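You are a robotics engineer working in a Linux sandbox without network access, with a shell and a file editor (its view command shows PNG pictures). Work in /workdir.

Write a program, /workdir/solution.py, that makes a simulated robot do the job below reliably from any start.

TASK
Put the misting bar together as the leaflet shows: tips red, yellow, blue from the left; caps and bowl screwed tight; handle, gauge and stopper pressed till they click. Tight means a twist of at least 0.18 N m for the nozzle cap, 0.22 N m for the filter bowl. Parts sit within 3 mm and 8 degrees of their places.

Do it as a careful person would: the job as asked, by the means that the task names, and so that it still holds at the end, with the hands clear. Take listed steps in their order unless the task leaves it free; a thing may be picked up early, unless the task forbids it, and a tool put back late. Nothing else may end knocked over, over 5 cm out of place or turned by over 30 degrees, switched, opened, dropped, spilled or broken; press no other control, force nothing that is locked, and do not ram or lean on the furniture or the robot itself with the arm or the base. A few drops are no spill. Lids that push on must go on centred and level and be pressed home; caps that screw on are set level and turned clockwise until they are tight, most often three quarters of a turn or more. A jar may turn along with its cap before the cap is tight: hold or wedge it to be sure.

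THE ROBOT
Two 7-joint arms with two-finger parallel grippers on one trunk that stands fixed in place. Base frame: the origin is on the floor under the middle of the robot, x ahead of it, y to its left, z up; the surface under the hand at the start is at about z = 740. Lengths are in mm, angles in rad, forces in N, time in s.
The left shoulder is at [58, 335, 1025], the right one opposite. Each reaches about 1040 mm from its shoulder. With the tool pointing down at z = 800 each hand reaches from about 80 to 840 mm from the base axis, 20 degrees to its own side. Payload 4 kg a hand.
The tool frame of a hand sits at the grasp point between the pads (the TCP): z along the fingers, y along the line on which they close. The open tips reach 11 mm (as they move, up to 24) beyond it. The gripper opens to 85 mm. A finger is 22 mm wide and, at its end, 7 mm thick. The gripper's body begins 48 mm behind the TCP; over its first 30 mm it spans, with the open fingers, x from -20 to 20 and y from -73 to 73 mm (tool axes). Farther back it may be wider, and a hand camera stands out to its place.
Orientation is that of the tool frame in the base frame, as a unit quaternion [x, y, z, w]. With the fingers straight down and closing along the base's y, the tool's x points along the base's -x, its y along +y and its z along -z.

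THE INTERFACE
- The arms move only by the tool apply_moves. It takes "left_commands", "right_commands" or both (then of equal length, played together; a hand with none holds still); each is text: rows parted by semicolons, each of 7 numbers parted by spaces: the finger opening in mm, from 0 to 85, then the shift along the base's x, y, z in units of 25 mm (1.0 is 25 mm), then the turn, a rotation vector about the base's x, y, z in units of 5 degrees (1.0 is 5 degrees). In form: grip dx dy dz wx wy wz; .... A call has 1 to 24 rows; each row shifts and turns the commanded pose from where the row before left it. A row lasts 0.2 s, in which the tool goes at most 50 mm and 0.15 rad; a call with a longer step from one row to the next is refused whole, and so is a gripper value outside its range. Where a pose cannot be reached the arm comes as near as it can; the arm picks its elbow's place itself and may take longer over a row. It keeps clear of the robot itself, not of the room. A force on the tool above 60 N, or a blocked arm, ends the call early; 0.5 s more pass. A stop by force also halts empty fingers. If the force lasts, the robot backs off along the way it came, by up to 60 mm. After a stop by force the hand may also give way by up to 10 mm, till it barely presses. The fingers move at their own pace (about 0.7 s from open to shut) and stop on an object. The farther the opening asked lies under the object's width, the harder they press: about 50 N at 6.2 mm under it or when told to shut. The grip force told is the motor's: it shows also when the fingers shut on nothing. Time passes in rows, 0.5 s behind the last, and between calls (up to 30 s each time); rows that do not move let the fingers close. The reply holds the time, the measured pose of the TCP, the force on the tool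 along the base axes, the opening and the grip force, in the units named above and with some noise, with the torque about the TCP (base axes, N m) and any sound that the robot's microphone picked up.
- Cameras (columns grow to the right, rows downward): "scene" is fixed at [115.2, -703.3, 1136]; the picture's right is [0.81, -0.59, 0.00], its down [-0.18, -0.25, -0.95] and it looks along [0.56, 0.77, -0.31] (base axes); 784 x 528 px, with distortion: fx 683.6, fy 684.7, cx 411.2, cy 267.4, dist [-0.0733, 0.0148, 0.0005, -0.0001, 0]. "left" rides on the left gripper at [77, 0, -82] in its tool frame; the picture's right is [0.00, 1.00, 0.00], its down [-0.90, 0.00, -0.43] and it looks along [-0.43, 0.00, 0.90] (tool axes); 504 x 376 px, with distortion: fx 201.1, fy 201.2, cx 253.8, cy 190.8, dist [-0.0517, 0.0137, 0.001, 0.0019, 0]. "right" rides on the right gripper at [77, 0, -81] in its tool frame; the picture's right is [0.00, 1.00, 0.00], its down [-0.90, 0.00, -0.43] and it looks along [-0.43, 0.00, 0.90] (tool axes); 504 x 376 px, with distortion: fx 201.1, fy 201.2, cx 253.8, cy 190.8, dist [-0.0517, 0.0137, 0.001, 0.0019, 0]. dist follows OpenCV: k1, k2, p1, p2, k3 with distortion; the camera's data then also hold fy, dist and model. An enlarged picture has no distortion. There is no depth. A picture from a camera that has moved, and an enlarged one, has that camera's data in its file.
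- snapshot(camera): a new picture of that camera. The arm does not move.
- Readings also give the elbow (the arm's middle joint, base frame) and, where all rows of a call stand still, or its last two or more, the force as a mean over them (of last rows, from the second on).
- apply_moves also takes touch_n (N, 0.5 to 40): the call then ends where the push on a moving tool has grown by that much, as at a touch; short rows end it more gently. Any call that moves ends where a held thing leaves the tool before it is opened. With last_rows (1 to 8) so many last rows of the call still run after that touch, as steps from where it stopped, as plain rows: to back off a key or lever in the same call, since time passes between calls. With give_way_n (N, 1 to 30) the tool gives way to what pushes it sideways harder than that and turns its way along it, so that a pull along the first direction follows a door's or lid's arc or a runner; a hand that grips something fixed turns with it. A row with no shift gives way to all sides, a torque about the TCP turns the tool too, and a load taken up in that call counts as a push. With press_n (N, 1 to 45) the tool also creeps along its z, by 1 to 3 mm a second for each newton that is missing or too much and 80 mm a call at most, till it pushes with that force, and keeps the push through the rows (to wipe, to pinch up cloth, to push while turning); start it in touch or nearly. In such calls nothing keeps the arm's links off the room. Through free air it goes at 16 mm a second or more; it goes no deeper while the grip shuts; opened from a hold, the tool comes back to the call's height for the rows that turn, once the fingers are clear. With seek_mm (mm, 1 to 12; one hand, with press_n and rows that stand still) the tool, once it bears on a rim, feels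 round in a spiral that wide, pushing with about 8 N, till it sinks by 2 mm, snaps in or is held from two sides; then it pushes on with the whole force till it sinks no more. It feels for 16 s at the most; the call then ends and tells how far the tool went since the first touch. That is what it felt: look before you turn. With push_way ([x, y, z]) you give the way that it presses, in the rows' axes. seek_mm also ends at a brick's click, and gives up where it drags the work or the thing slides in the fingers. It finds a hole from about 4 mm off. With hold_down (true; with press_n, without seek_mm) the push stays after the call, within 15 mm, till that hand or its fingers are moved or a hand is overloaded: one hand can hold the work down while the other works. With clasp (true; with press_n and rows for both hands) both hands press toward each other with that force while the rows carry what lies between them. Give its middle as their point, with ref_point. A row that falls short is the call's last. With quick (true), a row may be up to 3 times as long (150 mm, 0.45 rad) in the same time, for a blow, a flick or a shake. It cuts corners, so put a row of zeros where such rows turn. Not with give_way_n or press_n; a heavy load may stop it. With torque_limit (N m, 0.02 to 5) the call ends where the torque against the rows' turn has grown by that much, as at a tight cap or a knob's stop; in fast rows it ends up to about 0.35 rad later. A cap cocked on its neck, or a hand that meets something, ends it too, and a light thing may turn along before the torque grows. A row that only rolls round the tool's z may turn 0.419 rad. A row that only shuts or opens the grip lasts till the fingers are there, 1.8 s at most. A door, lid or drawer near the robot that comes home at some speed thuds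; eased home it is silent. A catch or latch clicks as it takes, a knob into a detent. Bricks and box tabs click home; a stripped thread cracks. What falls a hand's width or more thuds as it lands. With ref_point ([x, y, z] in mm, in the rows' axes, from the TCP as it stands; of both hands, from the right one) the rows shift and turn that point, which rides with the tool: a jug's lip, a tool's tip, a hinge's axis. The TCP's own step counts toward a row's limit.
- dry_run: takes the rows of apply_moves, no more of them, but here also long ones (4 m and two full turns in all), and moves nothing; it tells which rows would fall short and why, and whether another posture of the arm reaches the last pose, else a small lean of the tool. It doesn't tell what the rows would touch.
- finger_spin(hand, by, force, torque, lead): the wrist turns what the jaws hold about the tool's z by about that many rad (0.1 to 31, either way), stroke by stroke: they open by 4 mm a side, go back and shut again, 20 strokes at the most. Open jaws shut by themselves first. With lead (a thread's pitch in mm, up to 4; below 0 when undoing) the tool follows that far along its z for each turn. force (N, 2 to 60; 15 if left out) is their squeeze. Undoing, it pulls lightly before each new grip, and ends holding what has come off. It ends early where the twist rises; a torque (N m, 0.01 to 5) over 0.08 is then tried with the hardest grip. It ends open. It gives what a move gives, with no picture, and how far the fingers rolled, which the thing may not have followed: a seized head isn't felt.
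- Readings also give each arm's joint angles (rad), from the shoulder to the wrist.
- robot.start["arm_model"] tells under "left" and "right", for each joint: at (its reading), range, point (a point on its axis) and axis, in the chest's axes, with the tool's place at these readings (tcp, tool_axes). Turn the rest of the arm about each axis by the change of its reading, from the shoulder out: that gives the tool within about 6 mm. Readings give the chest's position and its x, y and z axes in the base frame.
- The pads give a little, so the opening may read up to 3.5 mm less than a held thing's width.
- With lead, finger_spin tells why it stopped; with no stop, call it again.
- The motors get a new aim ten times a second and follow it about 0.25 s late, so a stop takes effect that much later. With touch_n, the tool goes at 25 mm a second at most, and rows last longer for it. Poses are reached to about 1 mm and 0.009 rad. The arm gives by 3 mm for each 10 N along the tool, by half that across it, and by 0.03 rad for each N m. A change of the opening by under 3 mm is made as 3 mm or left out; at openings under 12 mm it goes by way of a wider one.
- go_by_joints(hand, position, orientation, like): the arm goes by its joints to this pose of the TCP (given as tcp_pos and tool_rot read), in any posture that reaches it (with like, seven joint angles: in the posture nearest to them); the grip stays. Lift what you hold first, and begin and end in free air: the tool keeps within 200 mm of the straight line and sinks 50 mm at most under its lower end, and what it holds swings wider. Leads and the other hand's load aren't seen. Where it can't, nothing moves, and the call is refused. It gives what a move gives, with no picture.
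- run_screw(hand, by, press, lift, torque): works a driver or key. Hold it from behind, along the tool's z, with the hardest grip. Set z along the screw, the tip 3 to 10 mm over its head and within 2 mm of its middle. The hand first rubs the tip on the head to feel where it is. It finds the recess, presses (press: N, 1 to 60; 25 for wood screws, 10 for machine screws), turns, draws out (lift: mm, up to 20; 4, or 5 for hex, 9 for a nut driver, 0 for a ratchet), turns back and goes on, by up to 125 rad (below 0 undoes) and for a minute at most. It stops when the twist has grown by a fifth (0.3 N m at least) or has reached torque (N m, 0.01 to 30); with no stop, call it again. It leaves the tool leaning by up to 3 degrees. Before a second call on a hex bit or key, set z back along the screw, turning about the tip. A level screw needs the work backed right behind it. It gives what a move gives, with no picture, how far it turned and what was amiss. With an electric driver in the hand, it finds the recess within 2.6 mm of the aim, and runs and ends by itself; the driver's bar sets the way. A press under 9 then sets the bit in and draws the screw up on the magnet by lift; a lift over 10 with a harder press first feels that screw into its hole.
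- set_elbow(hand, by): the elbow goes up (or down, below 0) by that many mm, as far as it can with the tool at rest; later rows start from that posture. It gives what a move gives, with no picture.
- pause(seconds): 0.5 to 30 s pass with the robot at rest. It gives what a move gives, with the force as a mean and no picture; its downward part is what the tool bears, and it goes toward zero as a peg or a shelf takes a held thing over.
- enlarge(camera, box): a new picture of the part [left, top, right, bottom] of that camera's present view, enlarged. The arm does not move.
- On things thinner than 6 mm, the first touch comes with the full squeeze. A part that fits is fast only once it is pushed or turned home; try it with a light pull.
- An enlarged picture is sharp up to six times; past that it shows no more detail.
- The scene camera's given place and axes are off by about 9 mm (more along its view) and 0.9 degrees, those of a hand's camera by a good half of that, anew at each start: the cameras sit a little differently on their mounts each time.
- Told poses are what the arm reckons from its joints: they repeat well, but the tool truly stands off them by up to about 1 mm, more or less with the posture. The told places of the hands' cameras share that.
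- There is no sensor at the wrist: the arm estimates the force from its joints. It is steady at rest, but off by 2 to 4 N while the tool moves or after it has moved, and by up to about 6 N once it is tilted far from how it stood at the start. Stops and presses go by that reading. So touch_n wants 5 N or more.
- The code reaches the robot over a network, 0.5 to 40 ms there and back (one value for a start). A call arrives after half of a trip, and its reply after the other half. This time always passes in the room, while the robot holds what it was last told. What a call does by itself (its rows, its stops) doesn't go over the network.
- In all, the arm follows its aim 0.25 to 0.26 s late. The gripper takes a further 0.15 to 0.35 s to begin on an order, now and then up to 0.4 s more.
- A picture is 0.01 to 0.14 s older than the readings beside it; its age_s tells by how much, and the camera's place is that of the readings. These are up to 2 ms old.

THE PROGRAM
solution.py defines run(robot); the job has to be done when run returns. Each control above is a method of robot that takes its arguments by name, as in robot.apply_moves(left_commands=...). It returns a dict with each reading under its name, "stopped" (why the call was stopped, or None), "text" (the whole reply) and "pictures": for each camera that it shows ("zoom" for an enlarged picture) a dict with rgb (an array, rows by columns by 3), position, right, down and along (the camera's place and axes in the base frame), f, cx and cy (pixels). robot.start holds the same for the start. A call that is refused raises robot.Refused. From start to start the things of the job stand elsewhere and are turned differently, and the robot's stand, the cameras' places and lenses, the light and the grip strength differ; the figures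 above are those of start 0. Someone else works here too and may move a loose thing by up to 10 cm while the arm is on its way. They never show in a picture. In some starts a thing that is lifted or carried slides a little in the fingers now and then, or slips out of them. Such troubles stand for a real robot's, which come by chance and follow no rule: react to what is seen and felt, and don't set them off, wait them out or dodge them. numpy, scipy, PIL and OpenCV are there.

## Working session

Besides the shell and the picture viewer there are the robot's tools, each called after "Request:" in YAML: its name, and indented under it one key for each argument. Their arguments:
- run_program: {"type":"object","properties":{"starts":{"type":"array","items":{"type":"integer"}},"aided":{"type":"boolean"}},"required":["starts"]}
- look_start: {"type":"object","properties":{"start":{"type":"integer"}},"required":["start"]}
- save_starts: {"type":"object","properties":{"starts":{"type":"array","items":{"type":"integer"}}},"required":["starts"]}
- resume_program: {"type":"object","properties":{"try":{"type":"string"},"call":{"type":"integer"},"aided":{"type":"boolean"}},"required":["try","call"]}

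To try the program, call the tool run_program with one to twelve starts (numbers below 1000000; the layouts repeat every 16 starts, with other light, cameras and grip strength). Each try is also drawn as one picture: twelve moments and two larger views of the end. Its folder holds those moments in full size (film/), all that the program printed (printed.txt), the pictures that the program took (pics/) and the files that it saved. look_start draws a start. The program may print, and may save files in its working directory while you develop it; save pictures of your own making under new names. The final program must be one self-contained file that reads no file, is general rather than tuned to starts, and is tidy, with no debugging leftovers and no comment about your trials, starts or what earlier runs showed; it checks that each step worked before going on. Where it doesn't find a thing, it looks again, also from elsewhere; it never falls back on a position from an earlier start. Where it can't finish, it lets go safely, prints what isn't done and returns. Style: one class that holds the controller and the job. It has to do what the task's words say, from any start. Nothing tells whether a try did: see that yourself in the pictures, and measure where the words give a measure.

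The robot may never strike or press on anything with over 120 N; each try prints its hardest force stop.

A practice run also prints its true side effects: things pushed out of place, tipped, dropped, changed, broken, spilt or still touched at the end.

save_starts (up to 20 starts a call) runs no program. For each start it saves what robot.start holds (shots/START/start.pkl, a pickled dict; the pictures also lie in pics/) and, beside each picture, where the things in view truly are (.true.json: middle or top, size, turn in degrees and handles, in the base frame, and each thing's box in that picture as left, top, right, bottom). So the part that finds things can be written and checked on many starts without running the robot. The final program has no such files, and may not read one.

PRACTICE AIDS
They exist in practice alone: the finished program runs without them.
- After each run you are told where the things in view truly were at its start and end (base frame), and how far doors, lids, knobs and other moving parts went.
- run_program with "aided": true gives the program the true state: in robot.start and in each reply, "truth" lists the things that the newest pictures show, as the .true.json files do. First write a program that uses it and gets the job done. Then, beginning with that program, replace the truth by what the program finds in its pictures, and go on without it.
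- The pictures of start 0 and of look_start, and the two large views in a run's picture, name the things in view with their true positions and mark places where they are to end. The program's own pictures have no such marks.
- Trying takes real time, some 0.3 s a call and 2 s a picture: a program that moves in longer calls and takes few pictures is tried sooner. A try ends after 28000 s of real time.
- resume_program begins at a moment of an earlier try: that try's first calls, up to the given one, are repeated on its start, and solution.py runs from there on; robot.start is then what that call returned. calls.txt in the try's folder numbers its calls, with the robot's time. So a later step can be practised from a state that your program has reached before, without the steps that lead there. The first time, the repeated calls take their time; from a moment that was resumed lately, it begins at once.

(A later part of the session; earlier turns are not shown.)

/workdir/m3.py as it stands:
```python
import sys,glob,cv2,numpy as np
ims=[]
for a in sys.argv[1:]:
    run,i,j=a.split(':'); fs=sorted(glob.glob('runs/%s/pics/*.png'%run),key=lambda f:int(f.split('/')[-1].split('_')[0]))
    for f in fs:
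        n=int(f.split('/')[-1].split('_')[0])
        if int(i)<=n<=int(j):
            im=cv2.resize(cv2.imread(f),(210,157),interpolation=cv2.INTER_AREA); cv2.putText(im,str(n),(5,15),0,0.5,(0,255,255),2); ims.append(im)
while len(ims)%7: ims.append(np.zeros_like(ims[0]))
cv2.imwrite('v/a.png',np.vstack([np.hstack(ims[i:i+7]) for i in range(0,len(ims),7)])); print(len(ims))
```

View /workdir/v/a.png

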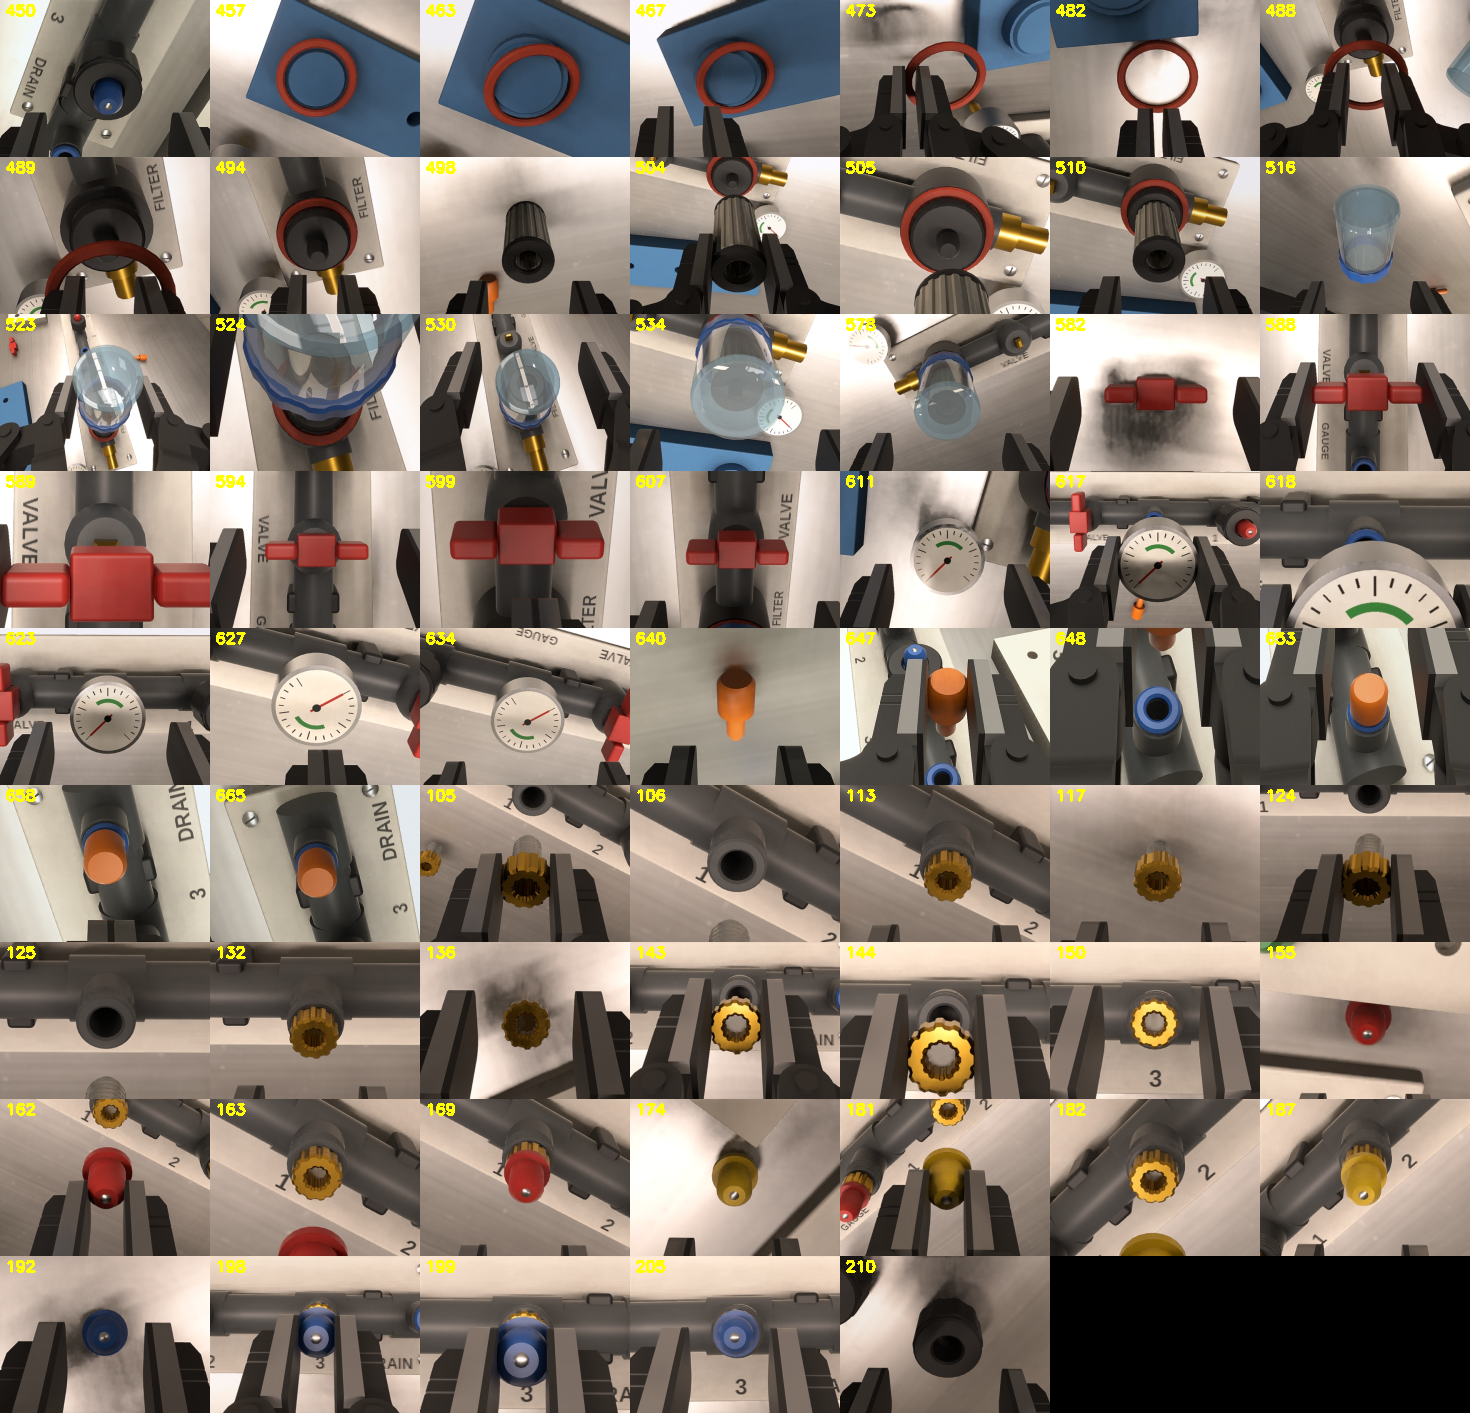

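Request:
run_program:
  starts: [112010,113611,115212,116813,118414,120015,250003,333338,471119,777772]

```text
start 112010: the program ran to its end; ended at 923 s after 640 calls; force stops 0; side effects: none; picture: runs/033_start112010/film.png
truly, at the start (base frame, mm): nozzle strainer middle [943.0, -35.0, 754.0], turned 30.0 degrees; nozzle strainer middle [776.0, 273.0, 754.0], turned -163.0 degrees; nozzle strainer middle [502.0, 2.0, 754.0], turned 9.0 degrees; red spray tip middle [698.0, -8.0, 752.0], turned 47.0 degrees; yellow spray tip middle [721.0, 130.0, 752.0], turned -109.0 degrees; blue spray tip middle [608.0, -99.0, 752.0], turned 154.0 degrees; sealing ring middle [719.0, 530.0, 776.0], turned -92.0 degrees; filter cartridge middle [356.0, 408.0, 769.0], turned -158.0 degrees; nozzle cap middle [520.0, 141.0, 752.0], turned -107.0 degrees; nozzle cap middle [662.0, -192.0, 752.0], turned 8.0 degrees; nozzle cap middle [739.0, 204.0, 752.0], turned 8.0 degrees; filter bowl middle [544.0, 634.0, 764.0], turned 76.0 degrees; valve handle middle [465.0, 307.0, 749.0], turned -83.0 degrees; pressure gauge middle [467.0, 514.0, 761.0], turned 121.0 degrees; drain stopper middle [563.0, 518.0, 747.0], turned 39.0 degrees; gauge holder middle [716.0, 462.0, 758.0], turned -92.0 degrees
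truly, at the end (base frame, mm): nozzle strainer middle [630.0, 56.0, 802.0], turned 38.0 degrees; nozzle strainer middle [615.0, 129.0, 802.0], turned 163.0 degrees; nozzle strainer middle [603.0, 203.0, 802.0], turned 33.0 degrees; red spray tip middle [603.0, 204.0, 822.0], turned 14.0 degrees; yellow spray tip middle [615.0, 129.0, 822.0], turned -128.0 degrees; blue spray tip middle [629.0, 56.0, 822.0], turned 155.0 degrees; sealing ring middle [564.0, 415.0, 798.0], turned -173.0 degrees; filter cartridge middle [564.0, 415.0, 837.0], turned -149.0 degrees; nozzle cap middle [602.0, 203.0, 810.0], turned -103.0 degrees; nozzle cap middle [629.0, 56.0, 810.0], turned -11.0 degrees; nozzle cap middle [616.0, 129.0, 810.0], turned -18.0 degrees; filter bowl middle [564.0, 415.0, 838.0], turned 11.0 degrees; valve handle middle [577.0, 341.0, 804.0], turned -80.0 degrees; pressure gauge middle [589.0, 275.0, 809.0], turned -79.0 degrees; drain stopper middle [640.0, -4.0, 804.0], turned -112.0 degrees
gauge for gauge: the part slipped out of the fingers
The misting bar is complete.

start 113611: the program ran to its end; ended at 1052 s after 760 calls; force stops 0; side effects: none; picture: runs/033_start113611/film.png
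truly, at the start (base frame, mm): nozzle strainer middle [438.0, 59.0, 754.0], turned 137.0 degrees; nozzle strainer middle [538.0, -241.0, 754.0], turned 14.0 degrees; nozzle strainer middle [611.0, -244.0, 754.0], turned -130.0 degrees; red spray tip middle [735.0, -144.0, 752.0], turned -159.0 degrees; yellow spray tip middle [651.0, 34.0, 752.0], turned -155.0 degrees; blue spray tip middle [791.0, -157.0, 752.0], turned -68.0 degrees; sealing ring middle [684.0, 400.0, 776.0], turned -84.0 degrees; filter cartridge middle [397.0, 324.0, 769.0], turned 134.0 degrees; nozzle cap middle [475.0, -171.0, 752.0], turned 126.0 degrees; nozzle cap middle [486.0, 65.0, 752.0], turned 105.0 degrees; nozzle cap middle [699.0, 122.0, 752.0], turned 99.0 degrees; filter bowl middle [520.0, 508.0, 764.0], turned 13.0 degrees; valve handle middle [476.0, 284.0, 749.0], turned -168.0 degrees; pressure gauge middle [458.0, 129.0, 761.0], turned 162.0 degrees; drain stopper middle [769.0, 382.0, 747.0], turned -169.0 degrees; green spray tip middle [658.0, -60.0, 770.0], turned -97.0 degrees
truly, at the end (base frame, mm): nozzle strainer middle [572.0, 125.0, 802.0], turned 166.0 degrees; nozzle strainer middle [571.0, -26.0, 802.0], turned 13.0 degrees; nozzle strainer middle [571.0, 50.0, 802.0], turned -113.0 degrees; red spray tip middle [572.0, 125.0, 822.0], turned -139.0 degrees; yellow spray tip middle [571.0, 50.0, 822.0], turned -154.0 degrees; blue spray tip middle [571.0, -25.0, 822.0], turned -48.0 degrees; sealing ring middle [571.0, 341.0, 798.0], turned -143.0 degrees; filter cartridge middle [571.0, 340.0, 837.0], turned 166.0 degrees; nozzle cap middle [572.0, -25.0, 810.0], turned 31.0 degrees; nozzle cap middle [572.0, 50.0, 810.0], turned 105.0 degrees;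 nozzle cap middle [572.0, 125.0, 810.0], turned 96.0 degrees; filter bowl middle [571.0, 340.0, 838.0], turned 0.0 degrees; valve handle middle [571.0, 265.0, 804.0], turned -88.0 degrees; pressure gauge middle [571.0, 198.0, 809.0], turned -90.0 degrees; drain stopper middle [572.0, -86.0, 804.0], turned -89.0 degrees
cap for nozzle 2: the part slipped out of the fingers
cap for nozzle 3: the part slipped out of the fingers
cap for nozzle 3: the cap isn't in its place
cap for nozzle 3: it isn't where it was
ring for filter: the part slipped out of the fingers
The misting bar is complete.

start 115212: the program ran to its end; ended at 869 s after 603 calls; force stops 0; side effects: none; picture: runs/033_start115212/film.png
truly, at the start (base frame, mm): nozzle strainer middle [550.0, -239.0, 754.0], turned -137.0 degrees; nozzle strainer middle [376.0, -383.0, 754.0], turned -78.0 degrees; nozzle strainer middle [851.0, -208.0, 754.0], turned -47.0 degrees; red spray tip middle [600.0, -338.0, 752.0], turned -108.0 degrees; yellow spray tip middle [677.0, -71.0, 764.0], turned -37.0 degrees; blue spray tip middle [642.0, -422.0, 752.0], turned -170.0 degrees; sealing ring middle [829.0, 117.0, 776.0], turned -97.0 degrees; filter cartridge middle [748.0, 430.0, 769.0], turned 35.0 degrees; nozzle cap middle [515.0, -495.0, 752.0], turned -154.0 degrees; nozzle cap middle [724.0, -530.0, 752.0], turned 42.0 degrees; nozzle cap middle [428.0, -199.0, 752.0], turned 157.0 degrees; filter bowl middle [832.0, 261.0, 764.0], turned 127.0 degrees; valve handle middle [754.0, 165.0, 749.0], turned -177.0 degrees; pressure gauge middle [501.0, -3.0, 761.0], turned -163.0 degrees; drain stopper middle [526.0, 207.0, 747.0], turned -102.0 degrees; green spray tip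 middle [707.0, -280.0, 770.0], turned -99.0 degrees
truly, at the end (base frame, mm): nozzle strainer middle [632.0, -93.0, 802.0], turned -148.0 degrees; red spray tip middle [632.0, -93.0, 822.0], turned -98.0 degrees; yellow spray tip middle [620.0, -168.0, 822.0], turned -48.0 degrees; blue spray tip middle [608.0, -242.0, 822.0], turned -161.0 degrees; sealing ring middle [666.0, 119.0, 798.0], turned -2.0 degrees; filter cartridge middle [666.0, 119.0, 837.0], turned 10.0 degrees; nozzle cap middle [620.0, -168.0, 810.0], turned -155.0 degrees; nozzle cap middle [608.0, -242.0, 810.0], turned 60.0 degrees; nozzle cap middle [632.0, -94.0, 810.0], turned 113.0 degrees; filter bowl middle [667.0, 119.0, 838.0], turned -9.0 degrees; valve handle middle [655.0, 45.0, 804.0], turned 82.0 degrees; pressure gauge middle [644.0, -21.0, 809.0], turned -99.0 degrees; drain stopper middle [598.0, -302.0, 804.0], turned 153.0 degrees
The misting bar is complete.

start 116813: the program ran to its end; ended at 924 s after 638 calls; force stops 0; side effects: none; picture: runs/033_start116813/film.png
truly, at the start (base frame, mm): nozzle strainer middle [1017.0, -78.0, 754.0], turned -43.0 degrees; nozzle strainer middle [695.0, -124.0, 754.0], turned -125.0 degrees; nozzle strainer middle [688.0, -289.0, 754.0], turned 143.0 degrees; red spray tip middle [634.0, -79.0, 764.0], turned -51.0 degrees; yellow spray tip middle [741.0, 76.0, 752.0], turned 55.0 degrees; blue spray tip middle [765.0, -194.0, 770.0], turned -86.0 degrees; sealing ring middle [737.0, 423.0, 776.0], turned -83.0 degrees; filter cartridge middle [548.0, 182.0, 769.0], turned -151.0 degrees; nozzle cap middle [535.0, -214.0, 752.0], turned -37.0 degrees; nozzle cap middle [812.0, 72.0,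 752.0], turned -18.0 degrees; nozzle cap middle [522.0, -86.0, 752.0], turned -118.0 degrees; filter bowl middle [647.0, 423.0, 764.0], turned 62.0 degrees; valve handle middle [588.0, -61.0, 749.0], turned 177.0 degrees; pressure gauge middle [562.0, 495.0, 761.0], turned -95.0 degrees; drain stopper middle [770.0, 178.0, 747.0], turned -28.0 degrees; gauge holder middle [745.0, 355.0, 758.0], turned -83.0 degrees
truly, at the end (base frame, mm): nozzle strainer middle [665.0, -33.0, 802.0], turned -71.0 degrees; nozzle strainer middle [644.0, 115.0, 802.0], turned 163.0 degrees; red spray tip middle [645.0, 116.0, 822.0], turned -51.0 degrees; yellow spray tip middle [655.0, 41.0, 822.0], turned 43.0 degrees; blue spray tip middle [665.0, -33.0, 822.0], turned 41.0 degrees; sealing ring middle [618.0, 329.0, 798.0], turned -32.0 degrees; filter cartridge middle [617.0, 329.0, 837.0], turned -129.0 degrees; nozzle cap middle [655.0, 41.0, 810.0], turned -18.0 degrees; nozzle cap middle [664.0, -33.0, 810.0], turned 16.0 degrees; nozzle cap middle [645.0, 115.0, 810.0], turned -128.0 degrees; filter bowl middle [618.0, 329.0, 838.0], turned 7.0 degrees; valve handle middle [627.0, 254.0, 804.0], turned -83.0 degrees; pressure gauge middle [636.0, 188.0, 809.0], turned -82.0 degrees; drain stopper middle [672.0, -94.0, 804.0], turned -26.0 degrees
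stopper for drain: it isn't where it was
stopper for drain: it lies otherwise than it seemed
The misting bar is complete.

start 118414: the program ran to its end; ended at 989 s after 739 calls; force stops 0; side effects: none; picture: runs/033_start118414/film.png
truly, at the start (base frame, mm): nozzle strainer middle [431.0, 94.0, 754.0], turned 159.0 degrees; nozzle strainer middle [500.0, -205.0, 754.0], turned 1.0 degrees; nozzle strainer middle [378.0, 13.0, 754.0], turned -35.0 degrees; red spray tip middle [813.0, -119.0, 748.0], turned 81.0 degrees; yellow spray tip middle [746.0, 41.0, 752.0], turned 14.0 degrees; blue spray tip middle [701.0, -228.0, 752.0], turned 19.0 degrees; sealing ring middle [693.0, 439.0, 776.0], turned -75.0 degrees; filter cartridge middle [644.0, 216.0, 769.0], turned -93.0 degrees; nozzle cap middle [487.0, -153.0, 752.0], turned 51.0 degrees; nozzle cap middle [782.0, -34.0, 752.0], turned 114.0 degrees; nozzle cap middle [691.0, 167.0, 752.0], turned 168.0 degrees; filter bowl middle [431.0, 324.0, 764.0], turned 157.0 degrees; valve handle middle [759.0, 220.0, 749.0], turned 123.0 degrees; pressure gauge middle [667.0, 537.0, 761.0], turned -90.0 degrees; drain stopper middle [598.0, 447.0, 747.0], turned -28.0 degrees; gauge holder middle [711.0, 373.0, 758.0], turned -75.0 degrees
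truly, at the end (base frame, mm): nozzle strainer middle [566.0, 57.0, 802.0], turned 177.0 degrees; nozzle strainer middle [573.0, -18.0, 802.0], turned 6.0 degrees; nozzle strainer middle [559.0, 132.0, 802.0], turned -1.0 degrees; yellow spray tip middle [566.0, 56.0, 822.0], turned -18.0 degrees; blue spray tip middle [572.0, -18.0, 822.0], turned 25.0 degrees; filter cartridge middle [540.0, 346.0, 837.0], turned -88.0 degrees; nozzle cap middle [565.0, 57.0, 810.0], turned 54.0 degrees; nozzle cap middle [572.0, -18.0, 810.0], turned 100.0 degrees; nozzle cap middle [559.0, 131.0, 810.0], turned 142.0 degrees; filter bowl middle [540.0, 345.0, 838.0], turned 29.0 degrees; valve handle middle [547.0, 271.0, 804.0], turned -85.0 degrees; pressure gauge middle [553.0, 204.0, 809.0], turned -85.0 degrees; drain stopper middle [577.0, -79.0, 804.0], turned -82.0 degrees
cap for nozzle 3: it isn't where it was
bowl for filter: it isn't where it was
The misting bar is complete.

start 120015: the program ran to its end; ended at 1018 s after 702 calls; force stops 0; side effects: none; picture: runs/033_start120015/film.png
truly, at the start (base frame, mm): nozzle strainer middle [421.0, -216.0, 754.0], turned -16.0 degrees; nozzle strainer middle [860.0, -189.0, 754.0], turned -164.0 degrees; nozzle strainer middle [689.0, -502.0, 754.0], turned -9.0 degrees; red spray tip middle [634.0, -384.0, 752.0], turned -161.0 degrees; yellow spray tip middle [774.0, -200.0, 752.0], turned 140.0 degrees; blue spray tip middle [799.0, -448.0, 748.0], turned 39.0 degrees; sealing ring middle [814.0, 153.0, 776.0], turned -82.0 degrees; filter cartridge middle [442.0, 21.0, 769.0], turned 32.0 degrees; nozzle cap middle [575.0, -559.0, 752.0], turned 79.0 degrees; nozzle cap middle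 [380.0, -305.0, 752.0], turned -30.0 degrees; nozzle cap middle [411.0, -512.0, 752.0], turned -81.0 degrees; filter bowl middle [664.0, 301.0, 764.0], turned -29.0 degrees; valve handle middle [678.0, 190.0, 749.0], turned 60.0 degrees; pressure gauge middle [695.0, -180.0, 761.0], turned 91.0 degrees; drain stopper middle [778.0, -20.0, 747.0], turned -169.0 degrees; green spray tip middle [681.0, -330.0, 770.0], turned -104.0 degrees
truly, at the end (base frame, mm): nozzle strainer middle [626.0, -145.0, 802.0], turned -45.0 degrees; nozzle strainer middle [611.0, -218.0, 802.0], turned 35.0 degrees; red spray tip middle [626.0, -145.0, 822.0], turned -23.0 degrees; yellow spray tip middle [611.0, -218.0, 822.0], turned 146.0 degrees; blue spray tip middle [596.0, -292.0, 822.0], turned 74.0 degrees; sealing ring middle [669.0, 66.0, 798.0], turned 26.0 degrees; filter cartridge middle [669.0, 67.0, 837.0], turned 80.0 degrees; nozzle cap middle [626.0, -145.0, 810.0], turned 95.0 degrees; nozzle cap middle [611.0, -218.0, 810.0], turned -60.0 degrees; nozzle cap middle [596.0, -292.0, 810.0], turned -85.0 degrees; filter bowl middle [668.0, 66.0, 838.0], turned -12.0 degrees; valve handle middle [653.0, -7.0, 804.0], turned -100.0 degrees; pressure gauge middle [640.0, -73.0, 809.0], turned -101.0 degrees; drain stopper middle [584.0, -351.0, 804.0], turned -10.0 degrees
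red tip for nozzle 1: it lies otherwise than it seemed
red tip for nozzle 1: it lies otherwise than it seemed
cap for nozzle 1: the part slipped out of the fingers
The misting bar is complete.

start 250003: the program ran to its end; ended at 930 s after 619 calls; force stops 0; side effects: none; picture: runs/033_start250003/film.png
truly, at the start (base frame, mm): nozzle strainer middle [489.0, -143.0, 754.0], turned -41.0 degrees; nozzle strainer middle [751.0, -10.0, 754.0], turned -52.0 degrees; nozzle strainer middle [571.0, -329.0, 754.0], turned -48.0 degrees; red spray tip middle [596.0, -268.0, 748.0], turned -163.0 degrees; yellow spray tip middle [719.0, -51.0, 752.0], turned -169.0 degrees; blue spray tip middle [808.0, -315.0, 752.0], turned 54.0 degrees; sealing ring middle [758.0, 280.0, 776.0], turned -92.0 degrees; filter cartridge middle [563.0, 254.0, 769.0], turned 30.0 degrees; nozzle cap middle [846.0, -150.0, 752.0], turned -127.0 degrees; nozzle cap middle [536.0, -246.0, 752.0], turned -161.0 degrees; nozzle cap middle [481.0, 53.0, 752.0], turned -99.0 degrees; filter bowl middle [488.0, 332.0, 764.0], turned 71.0 degrees; valve handle middle [524.0, 164.0, 749.0], turned 58.0 degrees; pressure gauge middle [768.0, 47.0, 761.0], turned 86.0 degrees; drain stopper middle [701.0, 70.0, 747.0], turned 29.0 degrees; green spray tip middle [709.0, -170.0, 770.0], turned -93.0 degrees
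truly, at the end (base frame, mm): nozzle strainer middle [617.0, -84.0, 802.0], turned -59.0 degrees; nozzle strainer middle [615.0, -159.0, 802.0], turned -37.0 degrees; nozzle strainer middle [619.0, -9.0, 802.0], turned -39.0 degrees; red spray tip middle [619.0, -9.0, 822.0], turned 122.0 degrees; yellow spray tip middle [617.0, -84.0, 822.0], turned -164.0 degrees; blue spray tip middle [615.0, -159.0, 822.0], turned 91.0 degrees; sealing ring middle [626.0, 207.0, 798.0], turned -67.0 degrees; filter cartridge middle [625.0, 206.0, 837.0], turned 43.0 degrees; nozzle cap middle [615.0, -159.0, 810.0], turned -112.0 degrees; nozzle cap middle [619.0, -9.0, 810.0], turned 177.0 degrees; nozzle cap middle [617.0, -84.0, 810.0], turned -131.0 degrees; filter bowl middle [625.0, 206.0, 838.0], turned -1.0 degrees; valve handle middle [623.0, 131.0, 804.0], turned 90.0 degrees; pressure gauge middle [621.0, 64.0, 809.0], turned -90.0 degrees; drain stopper middle [613.0, -220.0, 804.0], turned -82.0 degrees
The misting bar is complete.

start 333338: the program ran to its end; ended at 877 s after 624 calls; force stops 0; side effects: none; picture: runs/033_start333338/film.png
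truly, at the start (base frame, mm): nozzle strainer middle [943.0, -35.0, 754.0], turned 30.0 degrees; nozzle strainer middle [776.0, 273.0, 754.0], turned -163.0 degrees; nozzle strainer middle [502.0, 2.0, 754.0], turned 9.0 degrees; red spray tip middle [698.0, -8.0, 752.0], turned 47.0 degrees; yellow spray tip middle [721.0, 130.0, 752.0], turned -109.0 degrees; blue spray tip middle [608.0, -99.0, 752.0], turned 154.0 degrees; sealing ring middle [719.0, 530.0, 776.0], turned -92.0 degrees; filter cartridge middle [356.0, 408.0, 769.0], turned -158.0 degrees; nozzle cap middle [520.0, 141.0, 752.0], turned -107.0 degrees; nozzle cap middle [662.0, -192.0, 752.0], turned 8.0 degrees; nozzle cap middle [739.0, 204.0, 752.0], turned 8.0 degrees; filter bowl middle [544.0, 634.0, 764.0], turned 76.0 degrees; valve handle middle [465.0, 307.0, 749.0], turned -83.0 degrees; pressure gauge middle [467.0, 514.0, 761.0], turned 121.0 degrees; drain stopper middle [563.0, 518.0, 747.0], turned 39.0 degrees
truly, at the end (base frame, mm): nozzle strainer middle [629.0, 55.0, 802.0], turned 39.0 degrees; nozzle strainer middle [615.0, 129.0, 802.0], turned 160.0 degrees; nozzle strainer middle [602.0, 203.0, 802.0], turned 32.0 degrees; red spray tip middle [602.0, 203.0, 822.0], turned 31.0 degrees; yellow spray tip middle [616.0, 129.0, 822.0], turned -126.0 degrees; blue spray tip middle [629.0, 55.0, 822.0], turned 115.0 degrees; sealing ring middle [564.0, 415.0, 798.0], turned -166.0 degrees; filter cartridge middle [564.0, 414.0, 837.0], turned -147.0 degrees; nozzle cap middle [616.0, 129.0, 810.0], turned -94.0 degrees; nozzle cap middle [629.0, 56.0, 810.0], turned -21.0 degrees; nozzle cap middle [602.0, 203.0, 810.0], turned -25.0 degrees; filter bowl middle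 [564.0, 415.0, 838.0], turned 9.0 degrees; valve handle middle [577.0, 341.0, 804.0], turned -81.0 degrees; pressure gauge middle [589.0, 275.0, 809.0], turned -80.0 degrees; drain stopper middle [640.0, -4.0, 804.0], turned 128.0 degrees
stopper for drain: it isn't where it was
The misting bar is complete.

start 471119: the program ran to its end; ended at 897 s after 619 calls; force stops 0; side effects: none; picture: runs/033_start471119/film.png
truly, at the start (base frame, mm): nozzle strainer middle [421.0, -216.0, 754.0], turned -16.0 degrees; nozzle strainer middle [860.0, -189.0, 754.0], turned -164.0 degrees; nozzle strainer middle [689.0, -502.0, 754.0], turned -9.0 degrees; red spray tip middle [634.0, -384.0, 752.0], turned -161.0 degrees; yellow spray tip middle [774.0, -200.0, 752.0], turned 140.0 degrees; blue spray tip middle [799.0, -448.0, 748.0], turned 39.0 degrees; sealing ring middle [814.0, 153.0, 776.0], turned -82.0 degrees; filter cartridge middle [442.0, 21.0, 769.0], turned 32.0 degrees; nozzle cap middle [575.0, -559.0, 752.0], turned 79.0 degrees; nozzle cap middle [380.0, -305.0, 752.0], turned -30.0 degrees; nozzle cap middle [411.0, -512.0, 752.0], turned -81.0 degrees; filter bowl middle [664.0, 301.0, 764.0], turned -29.0 degrees; valve handle middle [678.0, 190.0, 749.0], turned 60.0 degrees; pressure gauge middle [695.0, -180.0, 761.0], turned 91.0 degrees; drain stopper middle [778.0, -20.0, 747.0], turned -169.0 degrees; green spray tip middle [681.0, -330.0, 770.0], turned -104.0 degrees
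truly, at the end (base frame, mm): nozzle strainer middle [626.0, -144.0, 802.0], turned -45.0 degrees; nozzle strainer middle [611.0, -218.0, 802.0], turned 23.0 degrees; red spray tip middle [626.0, -144.0, 822.0], turned -138.0 degrees; yellow spray tip middle [611.0, -218.0, 822.0], turned 144.0 degrees; blue spray tip middle [596.0, -292.0, 822.0], turned 59.0 degrees; sealing ring middle [668.0, 66.0, 798.0], turned 26.0 degrees; filter cartridge middle [669.0, 67.0, 837.0], turned 80.0 degrees; nozzle cap middle [611.0, -218.0, 810.0], turned 97.0 degrees; nozzle cap middle [596.0, -292.0, 810.0], turned -54.0 degrees; nozzle cap middle [626.0, -145.0, 810.0], turned -81.0 degrees; filter bowl middle [668.0, 66.0, 838.0], turned -13.0 degrees; valve handle middle [653.0, -7.0, 804.0], turned -102.0 degrees; pressure gauge middle [640.0, -73.0, 809.0], turned -101.0 degrees; drain stopper middle [584.0, -351.0, 804.0], turned -41.0 degrees
stopper for drain: it isn't where it was
The misting bar is complete.

start 777772: the program ran to its end; ended at 1005 s after 674 calls; force stops 0; side effects: none; picture: runs/033_start777772/film.png
truly, at the start (base frame, mm): nozzle strainer middle [550.0, -239.0, 754.0], turned -137.0 degrees; nozzle strainer middle [376.0, -383.0, 754.0], turned -78.0 degrees; nozzle strainer middle [851.0, -208.0, 754.0], turned -47.0 degrees; red spray tip middle [600.0, -338.0, 752.0], turned -108.0 degrees; yellow spray tip middle [677.0, -71.0, 764.0], turned -37.0 degrees; blue spray tip middle [642.0, -422.0, 752.0], turned -170.0 degrees; sealing ring middle [829.0, 117.0, 776.0], turned -97.0 degrees; filter cartridge middle [748.0, 430.0, 769.0], turned 35.0 degrees; nozzle cap middle [515.0, -495.0, 752.0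], turned -154.0 degrees; nozzle cap middle [724.0, -530.0, 752.0], turned 42.0 degrees; nozzle cap middle [428.0, -199.0, 752.0], turned 157.0 degrees; filter bowl middle [832.0, 261.0, 764.0], turned 127.0 degrees; valve handle middle [754.0, 165.0, 749.0], turned -177.0 degrees; pressure gauge middle [501.0, -3.0, 761.0], turned -163.0 degrees; drain stopper middle [526.0, 207.0, 747.0], turned -102.0 degrees; green spray tip middle [707.0, -280.0, 770.0], turned -99.0 degrees
truly, at the end (base frame, mm): nozzle strainer middle [632.0, -93.0, 802.0], turned -145.0 degrees; red spray tip middle [632.0, -93.0, 822.0], turned -103.0 degrees; yellow spray tip middle [621.0, -168.0, 822.0], turned -45.0 degrees; blue spray tip middle [608.0, -242.0, 822.0], turned -163.0 degrees; sealing ring middle [667.0, 118.0, 798.0], turned -12.0 degrees; filter cartridge middle [666.0, 119.0, 837.0], turned 10.0 degrees; nozzle cap middle [620.0, -168.0, 810.0], turned -152.0 degrees; nozzle cap middle [608.0, -242.0, 810.0], turned 58.0 degrees; nozzle cap middle [632.0, -94.0, 810.0], turned 112.0 degrees; filter bowl middle [667.0, 119.0, 838.0], turned -10.0 degrees; valve handle middle [655.0, 45.0, 804.0], turned -100.0 degrees; pressure gauge middle [644.0, -21.0, 809.0], turned -100.0 degrees; drain stopper middle [598.0, -302.0, 804.0], turned 155.0 degrees
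gauge for gauge: it isn't where it was
gauge for gauge: it lies otherwise than it seemed
gauge for gauge: it lies otherwise than it seemed
The misting bar is complete.
```

```bash
cd /workdir && cmp solution.py final_v3.py && echo same && ls runs/033_start118414/pics | tail -2 && python3 m3.py 033_start118414:140:380
```

```text
same
787_zoom.json
787_zoom.png
70
```

View /workdir/v/a.png

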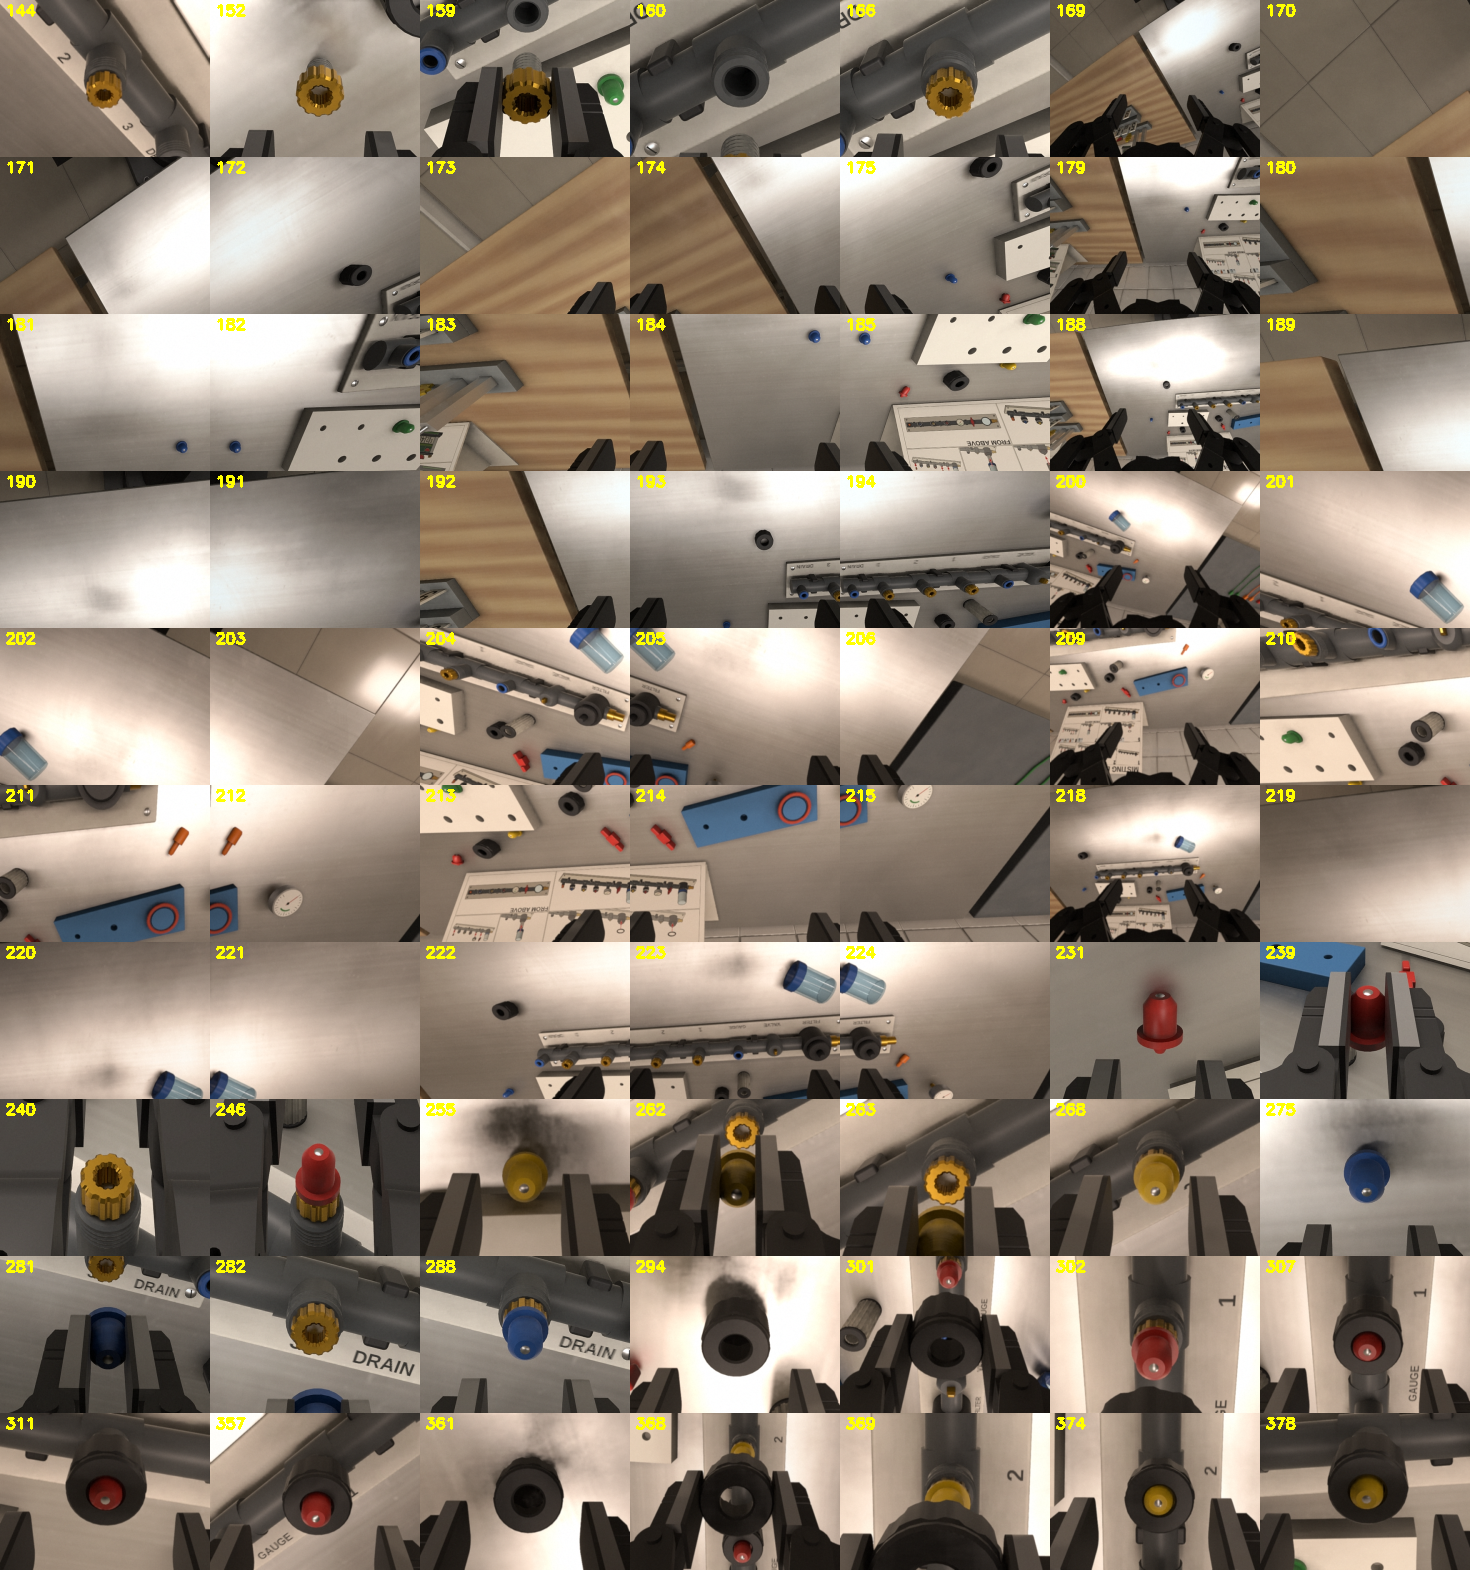

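View /workdir/runs/033_start118414/film.png

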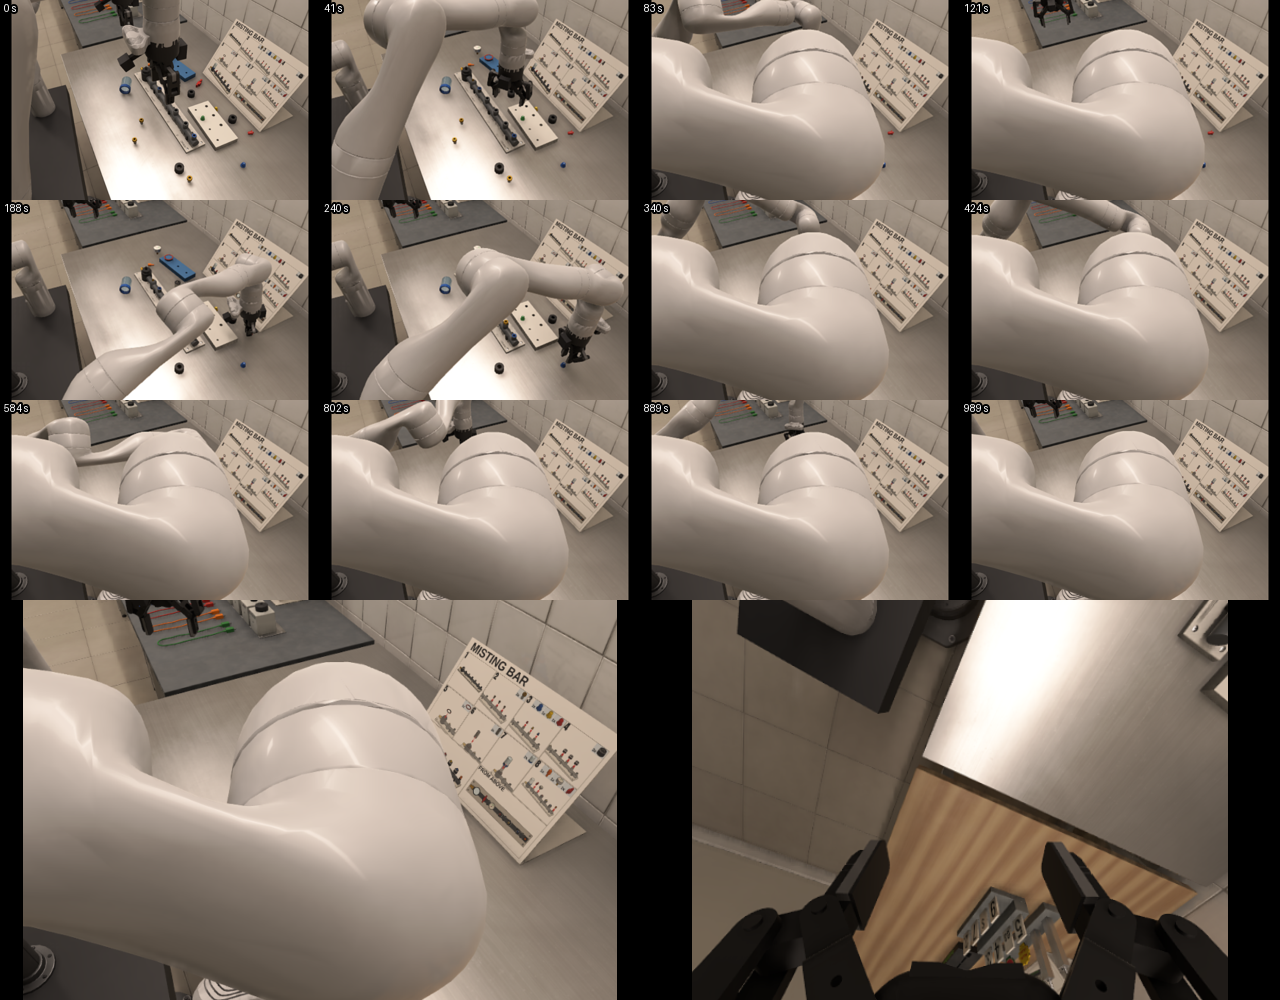

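```bash
cd /workdir && python3 m3.py 033_start118414:520:660 033_start113611:590:830; for r in runs/03[23]_*; do echo "$r: $(grep -vc complete $r/printed.txt) $(grep -c slipped $r/printed.txt)"; done
```

```text
70
runs/032_start100803: 1 0
runs/032_start102404: 2 0
runs/032_start104005: 1 0
runs/032_start105606: 1 0
runs/032_start107207: 1 0
runs/032_start108808: 1 1
runs/032_start110409: 0 0
runs/032_start96000: 1 0
runs/032_start97601: 0 0
runs/032_start99202: 0 0
runs/033_start112010: 1 1
runs/033_start113611: 5 3
runs/033_start115212: 0 0
runs/033_start116813: 2 0
runs/033_start118414: 2 0
runs/033_start120015: 3 1
runs/033_start250003: 0 0
runs/033_start333338: 1 0
runs/033_start471119: 1 0
runs/033_start777772: 3 0
```

View /workdir/v/a.png

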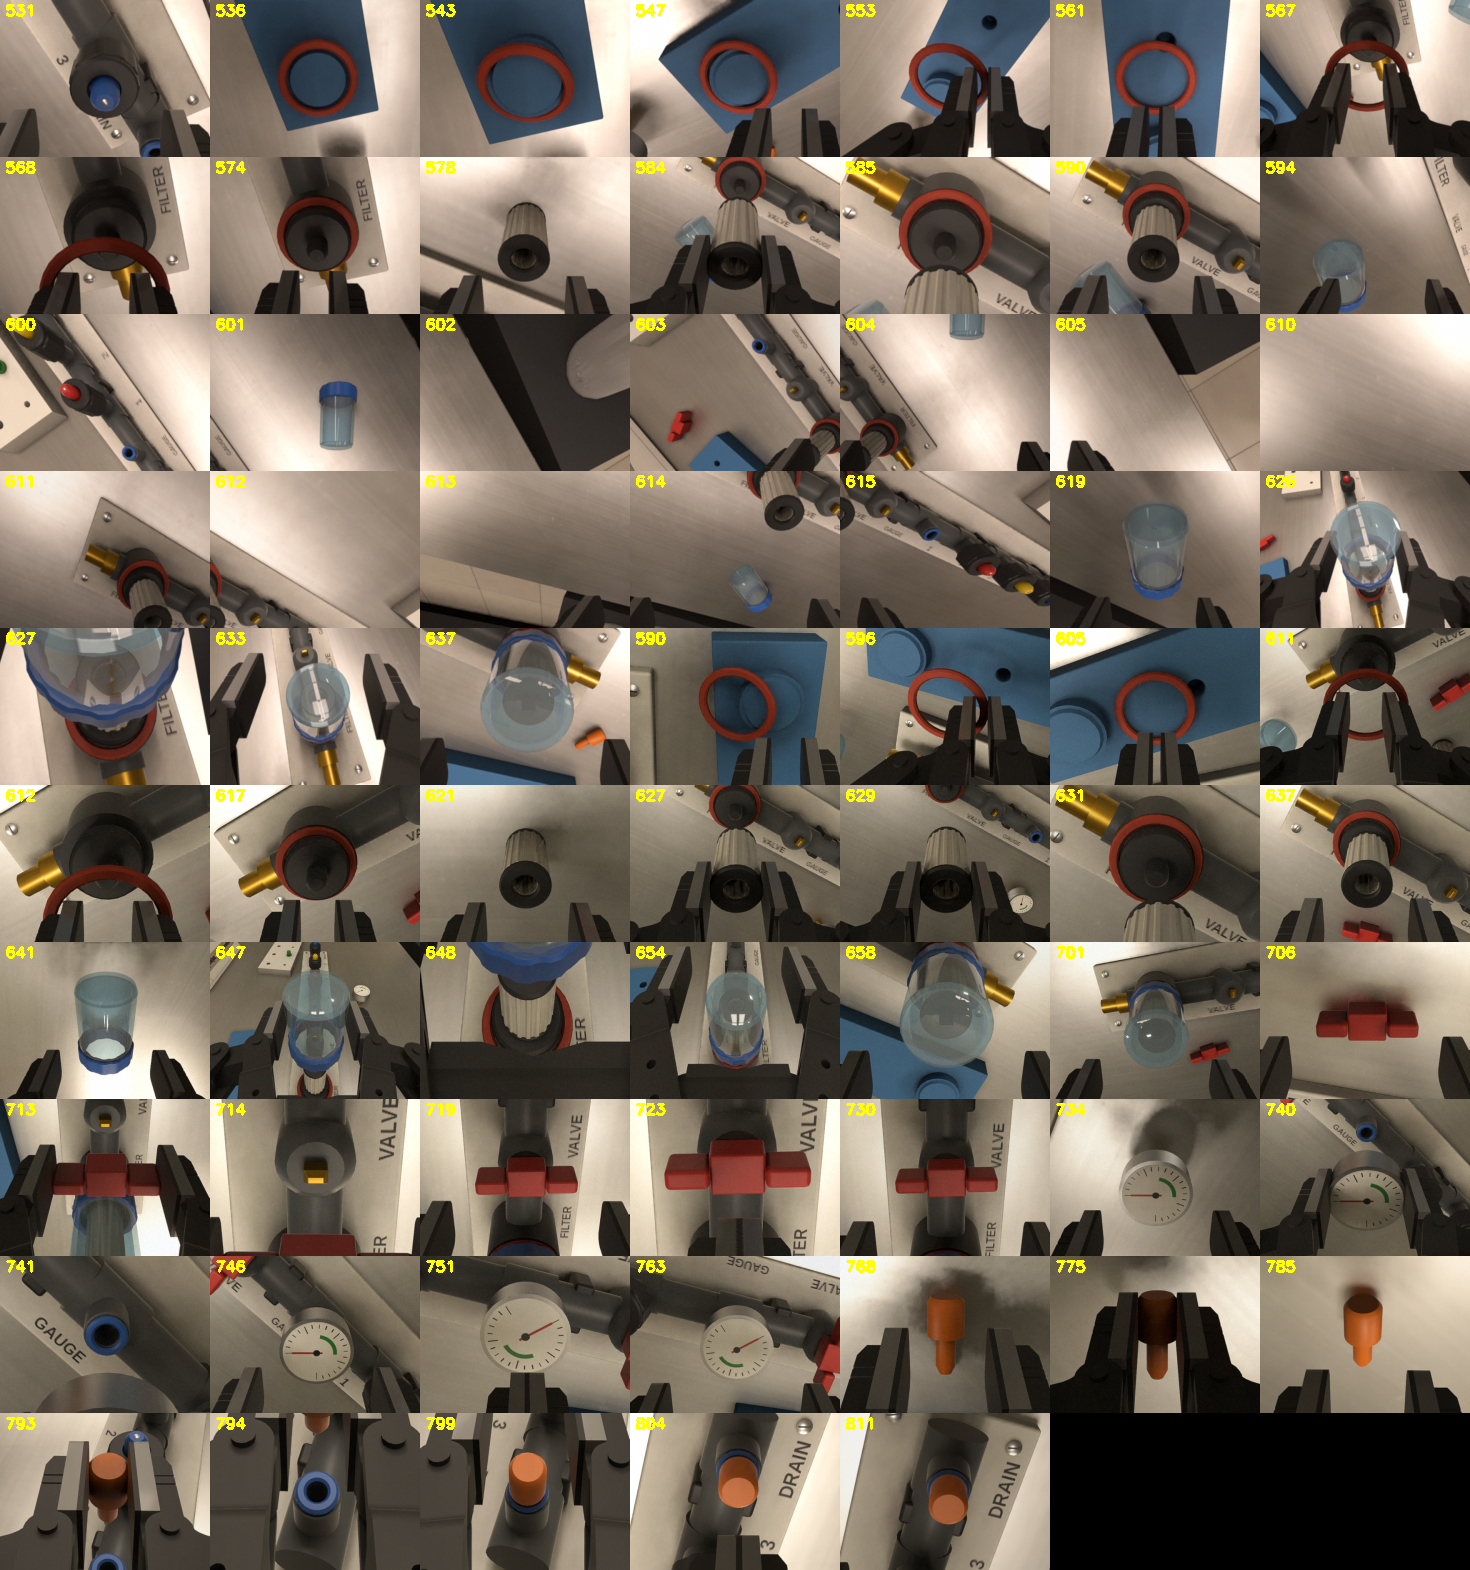

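```bash
cd /workdir && cmp solution.py runs/033_start777772/solution.py && cmp solution.py runs/032_start96000/solution.py && echo "identical to the tried file"; grep -c "^class " solution.py; grep -n "import " solution.py; grep -n -i "log(\|DBG\|open(\|truth\|pickle\|imwrite\|trial\|practice\|earlier run" solution.py; grep -n "print(" solution.py; grep -n "#" solution.py | cut -c1-150; grep -l "where it was\|lies otherwise" runs/03[23]_*/printed.txt | wc -l; grep -l "is complete" runs/03[23]_*/printed.txt | wc -l
```

```text
identical to the tried file
1
5:from contextlib import suppress
6:from functools import lru_cache
7:from types import SimpleNamespace as Record
9:import cv2
10:import numpy as np
11:from scipy.optimize import least_squares
12:from scipy.spatial.transform import Rotation
1989:                print(f"{step[0]} for {step[1]}: {mishap}")
1995:        print("Not done: " + ", ".join(left) if left else "The misting bar is complete.")
22:# ---------------------------------------------------------------- geometry
223:# ---------------------------------------------------------------- the gripper
263:# ---------------------------------------------------------------- the things of the job
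315:# From behind, the gauge's case hardly stands out from the table, but its stem does.
320:# Hue and half width of each colour, in degrees.
335:# The bar's frame: the origin on the table under the drain, y along the bar toward the filter.
358:# Shape, lean and range of distances behind the bar.
363:# ---------------------------------------------------------------- pictures
587:# ---------------------------------------------------------------- finding things
698:    # The bar's shift and turn; then for each hand its camera's shift and turn, and the error of its told place.
885:    if "ring" in (a.name, b.name):  # it may lie round another part
922:# ---------------------------------------------------------------- planning
929:WRIST = 309.5  # how far the wrist lies behind the TCP
932:# A grip has the width that it holds, the openings for coming near, holding and letting go, and the depth
933:# by which the fingers feel on for what the part lies on.
1333:# The least twist of the screwed parts in N m, and the opening at which the pads slip at about twice that.
1336:# The height over their foot at which the parts that click in are pressed.
1341:# ---------------------------------------------------------------- the job
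1345:# Place, yaw and forward tilt of the left hand as it surveys the table; the right hand mirrors them.
1361:        self.load = None  # the part in the fingers, in the tool's frame
1363:        self.mishaps = 0  # in the present step, since the last survey
1367:        self.tried = []  # the ways that were taken in the present step
1372:    # ------------------------------------------------------------ readings and moves
1537:    # ------------------------------------------------------------ looking
1690:        needed = 0.66 if seat.name == "yellow tip" else 0.5  # the bare strainer looks a little like that tip
1698:    # ------------------------------------------------------------ handling the parts
11
20
```

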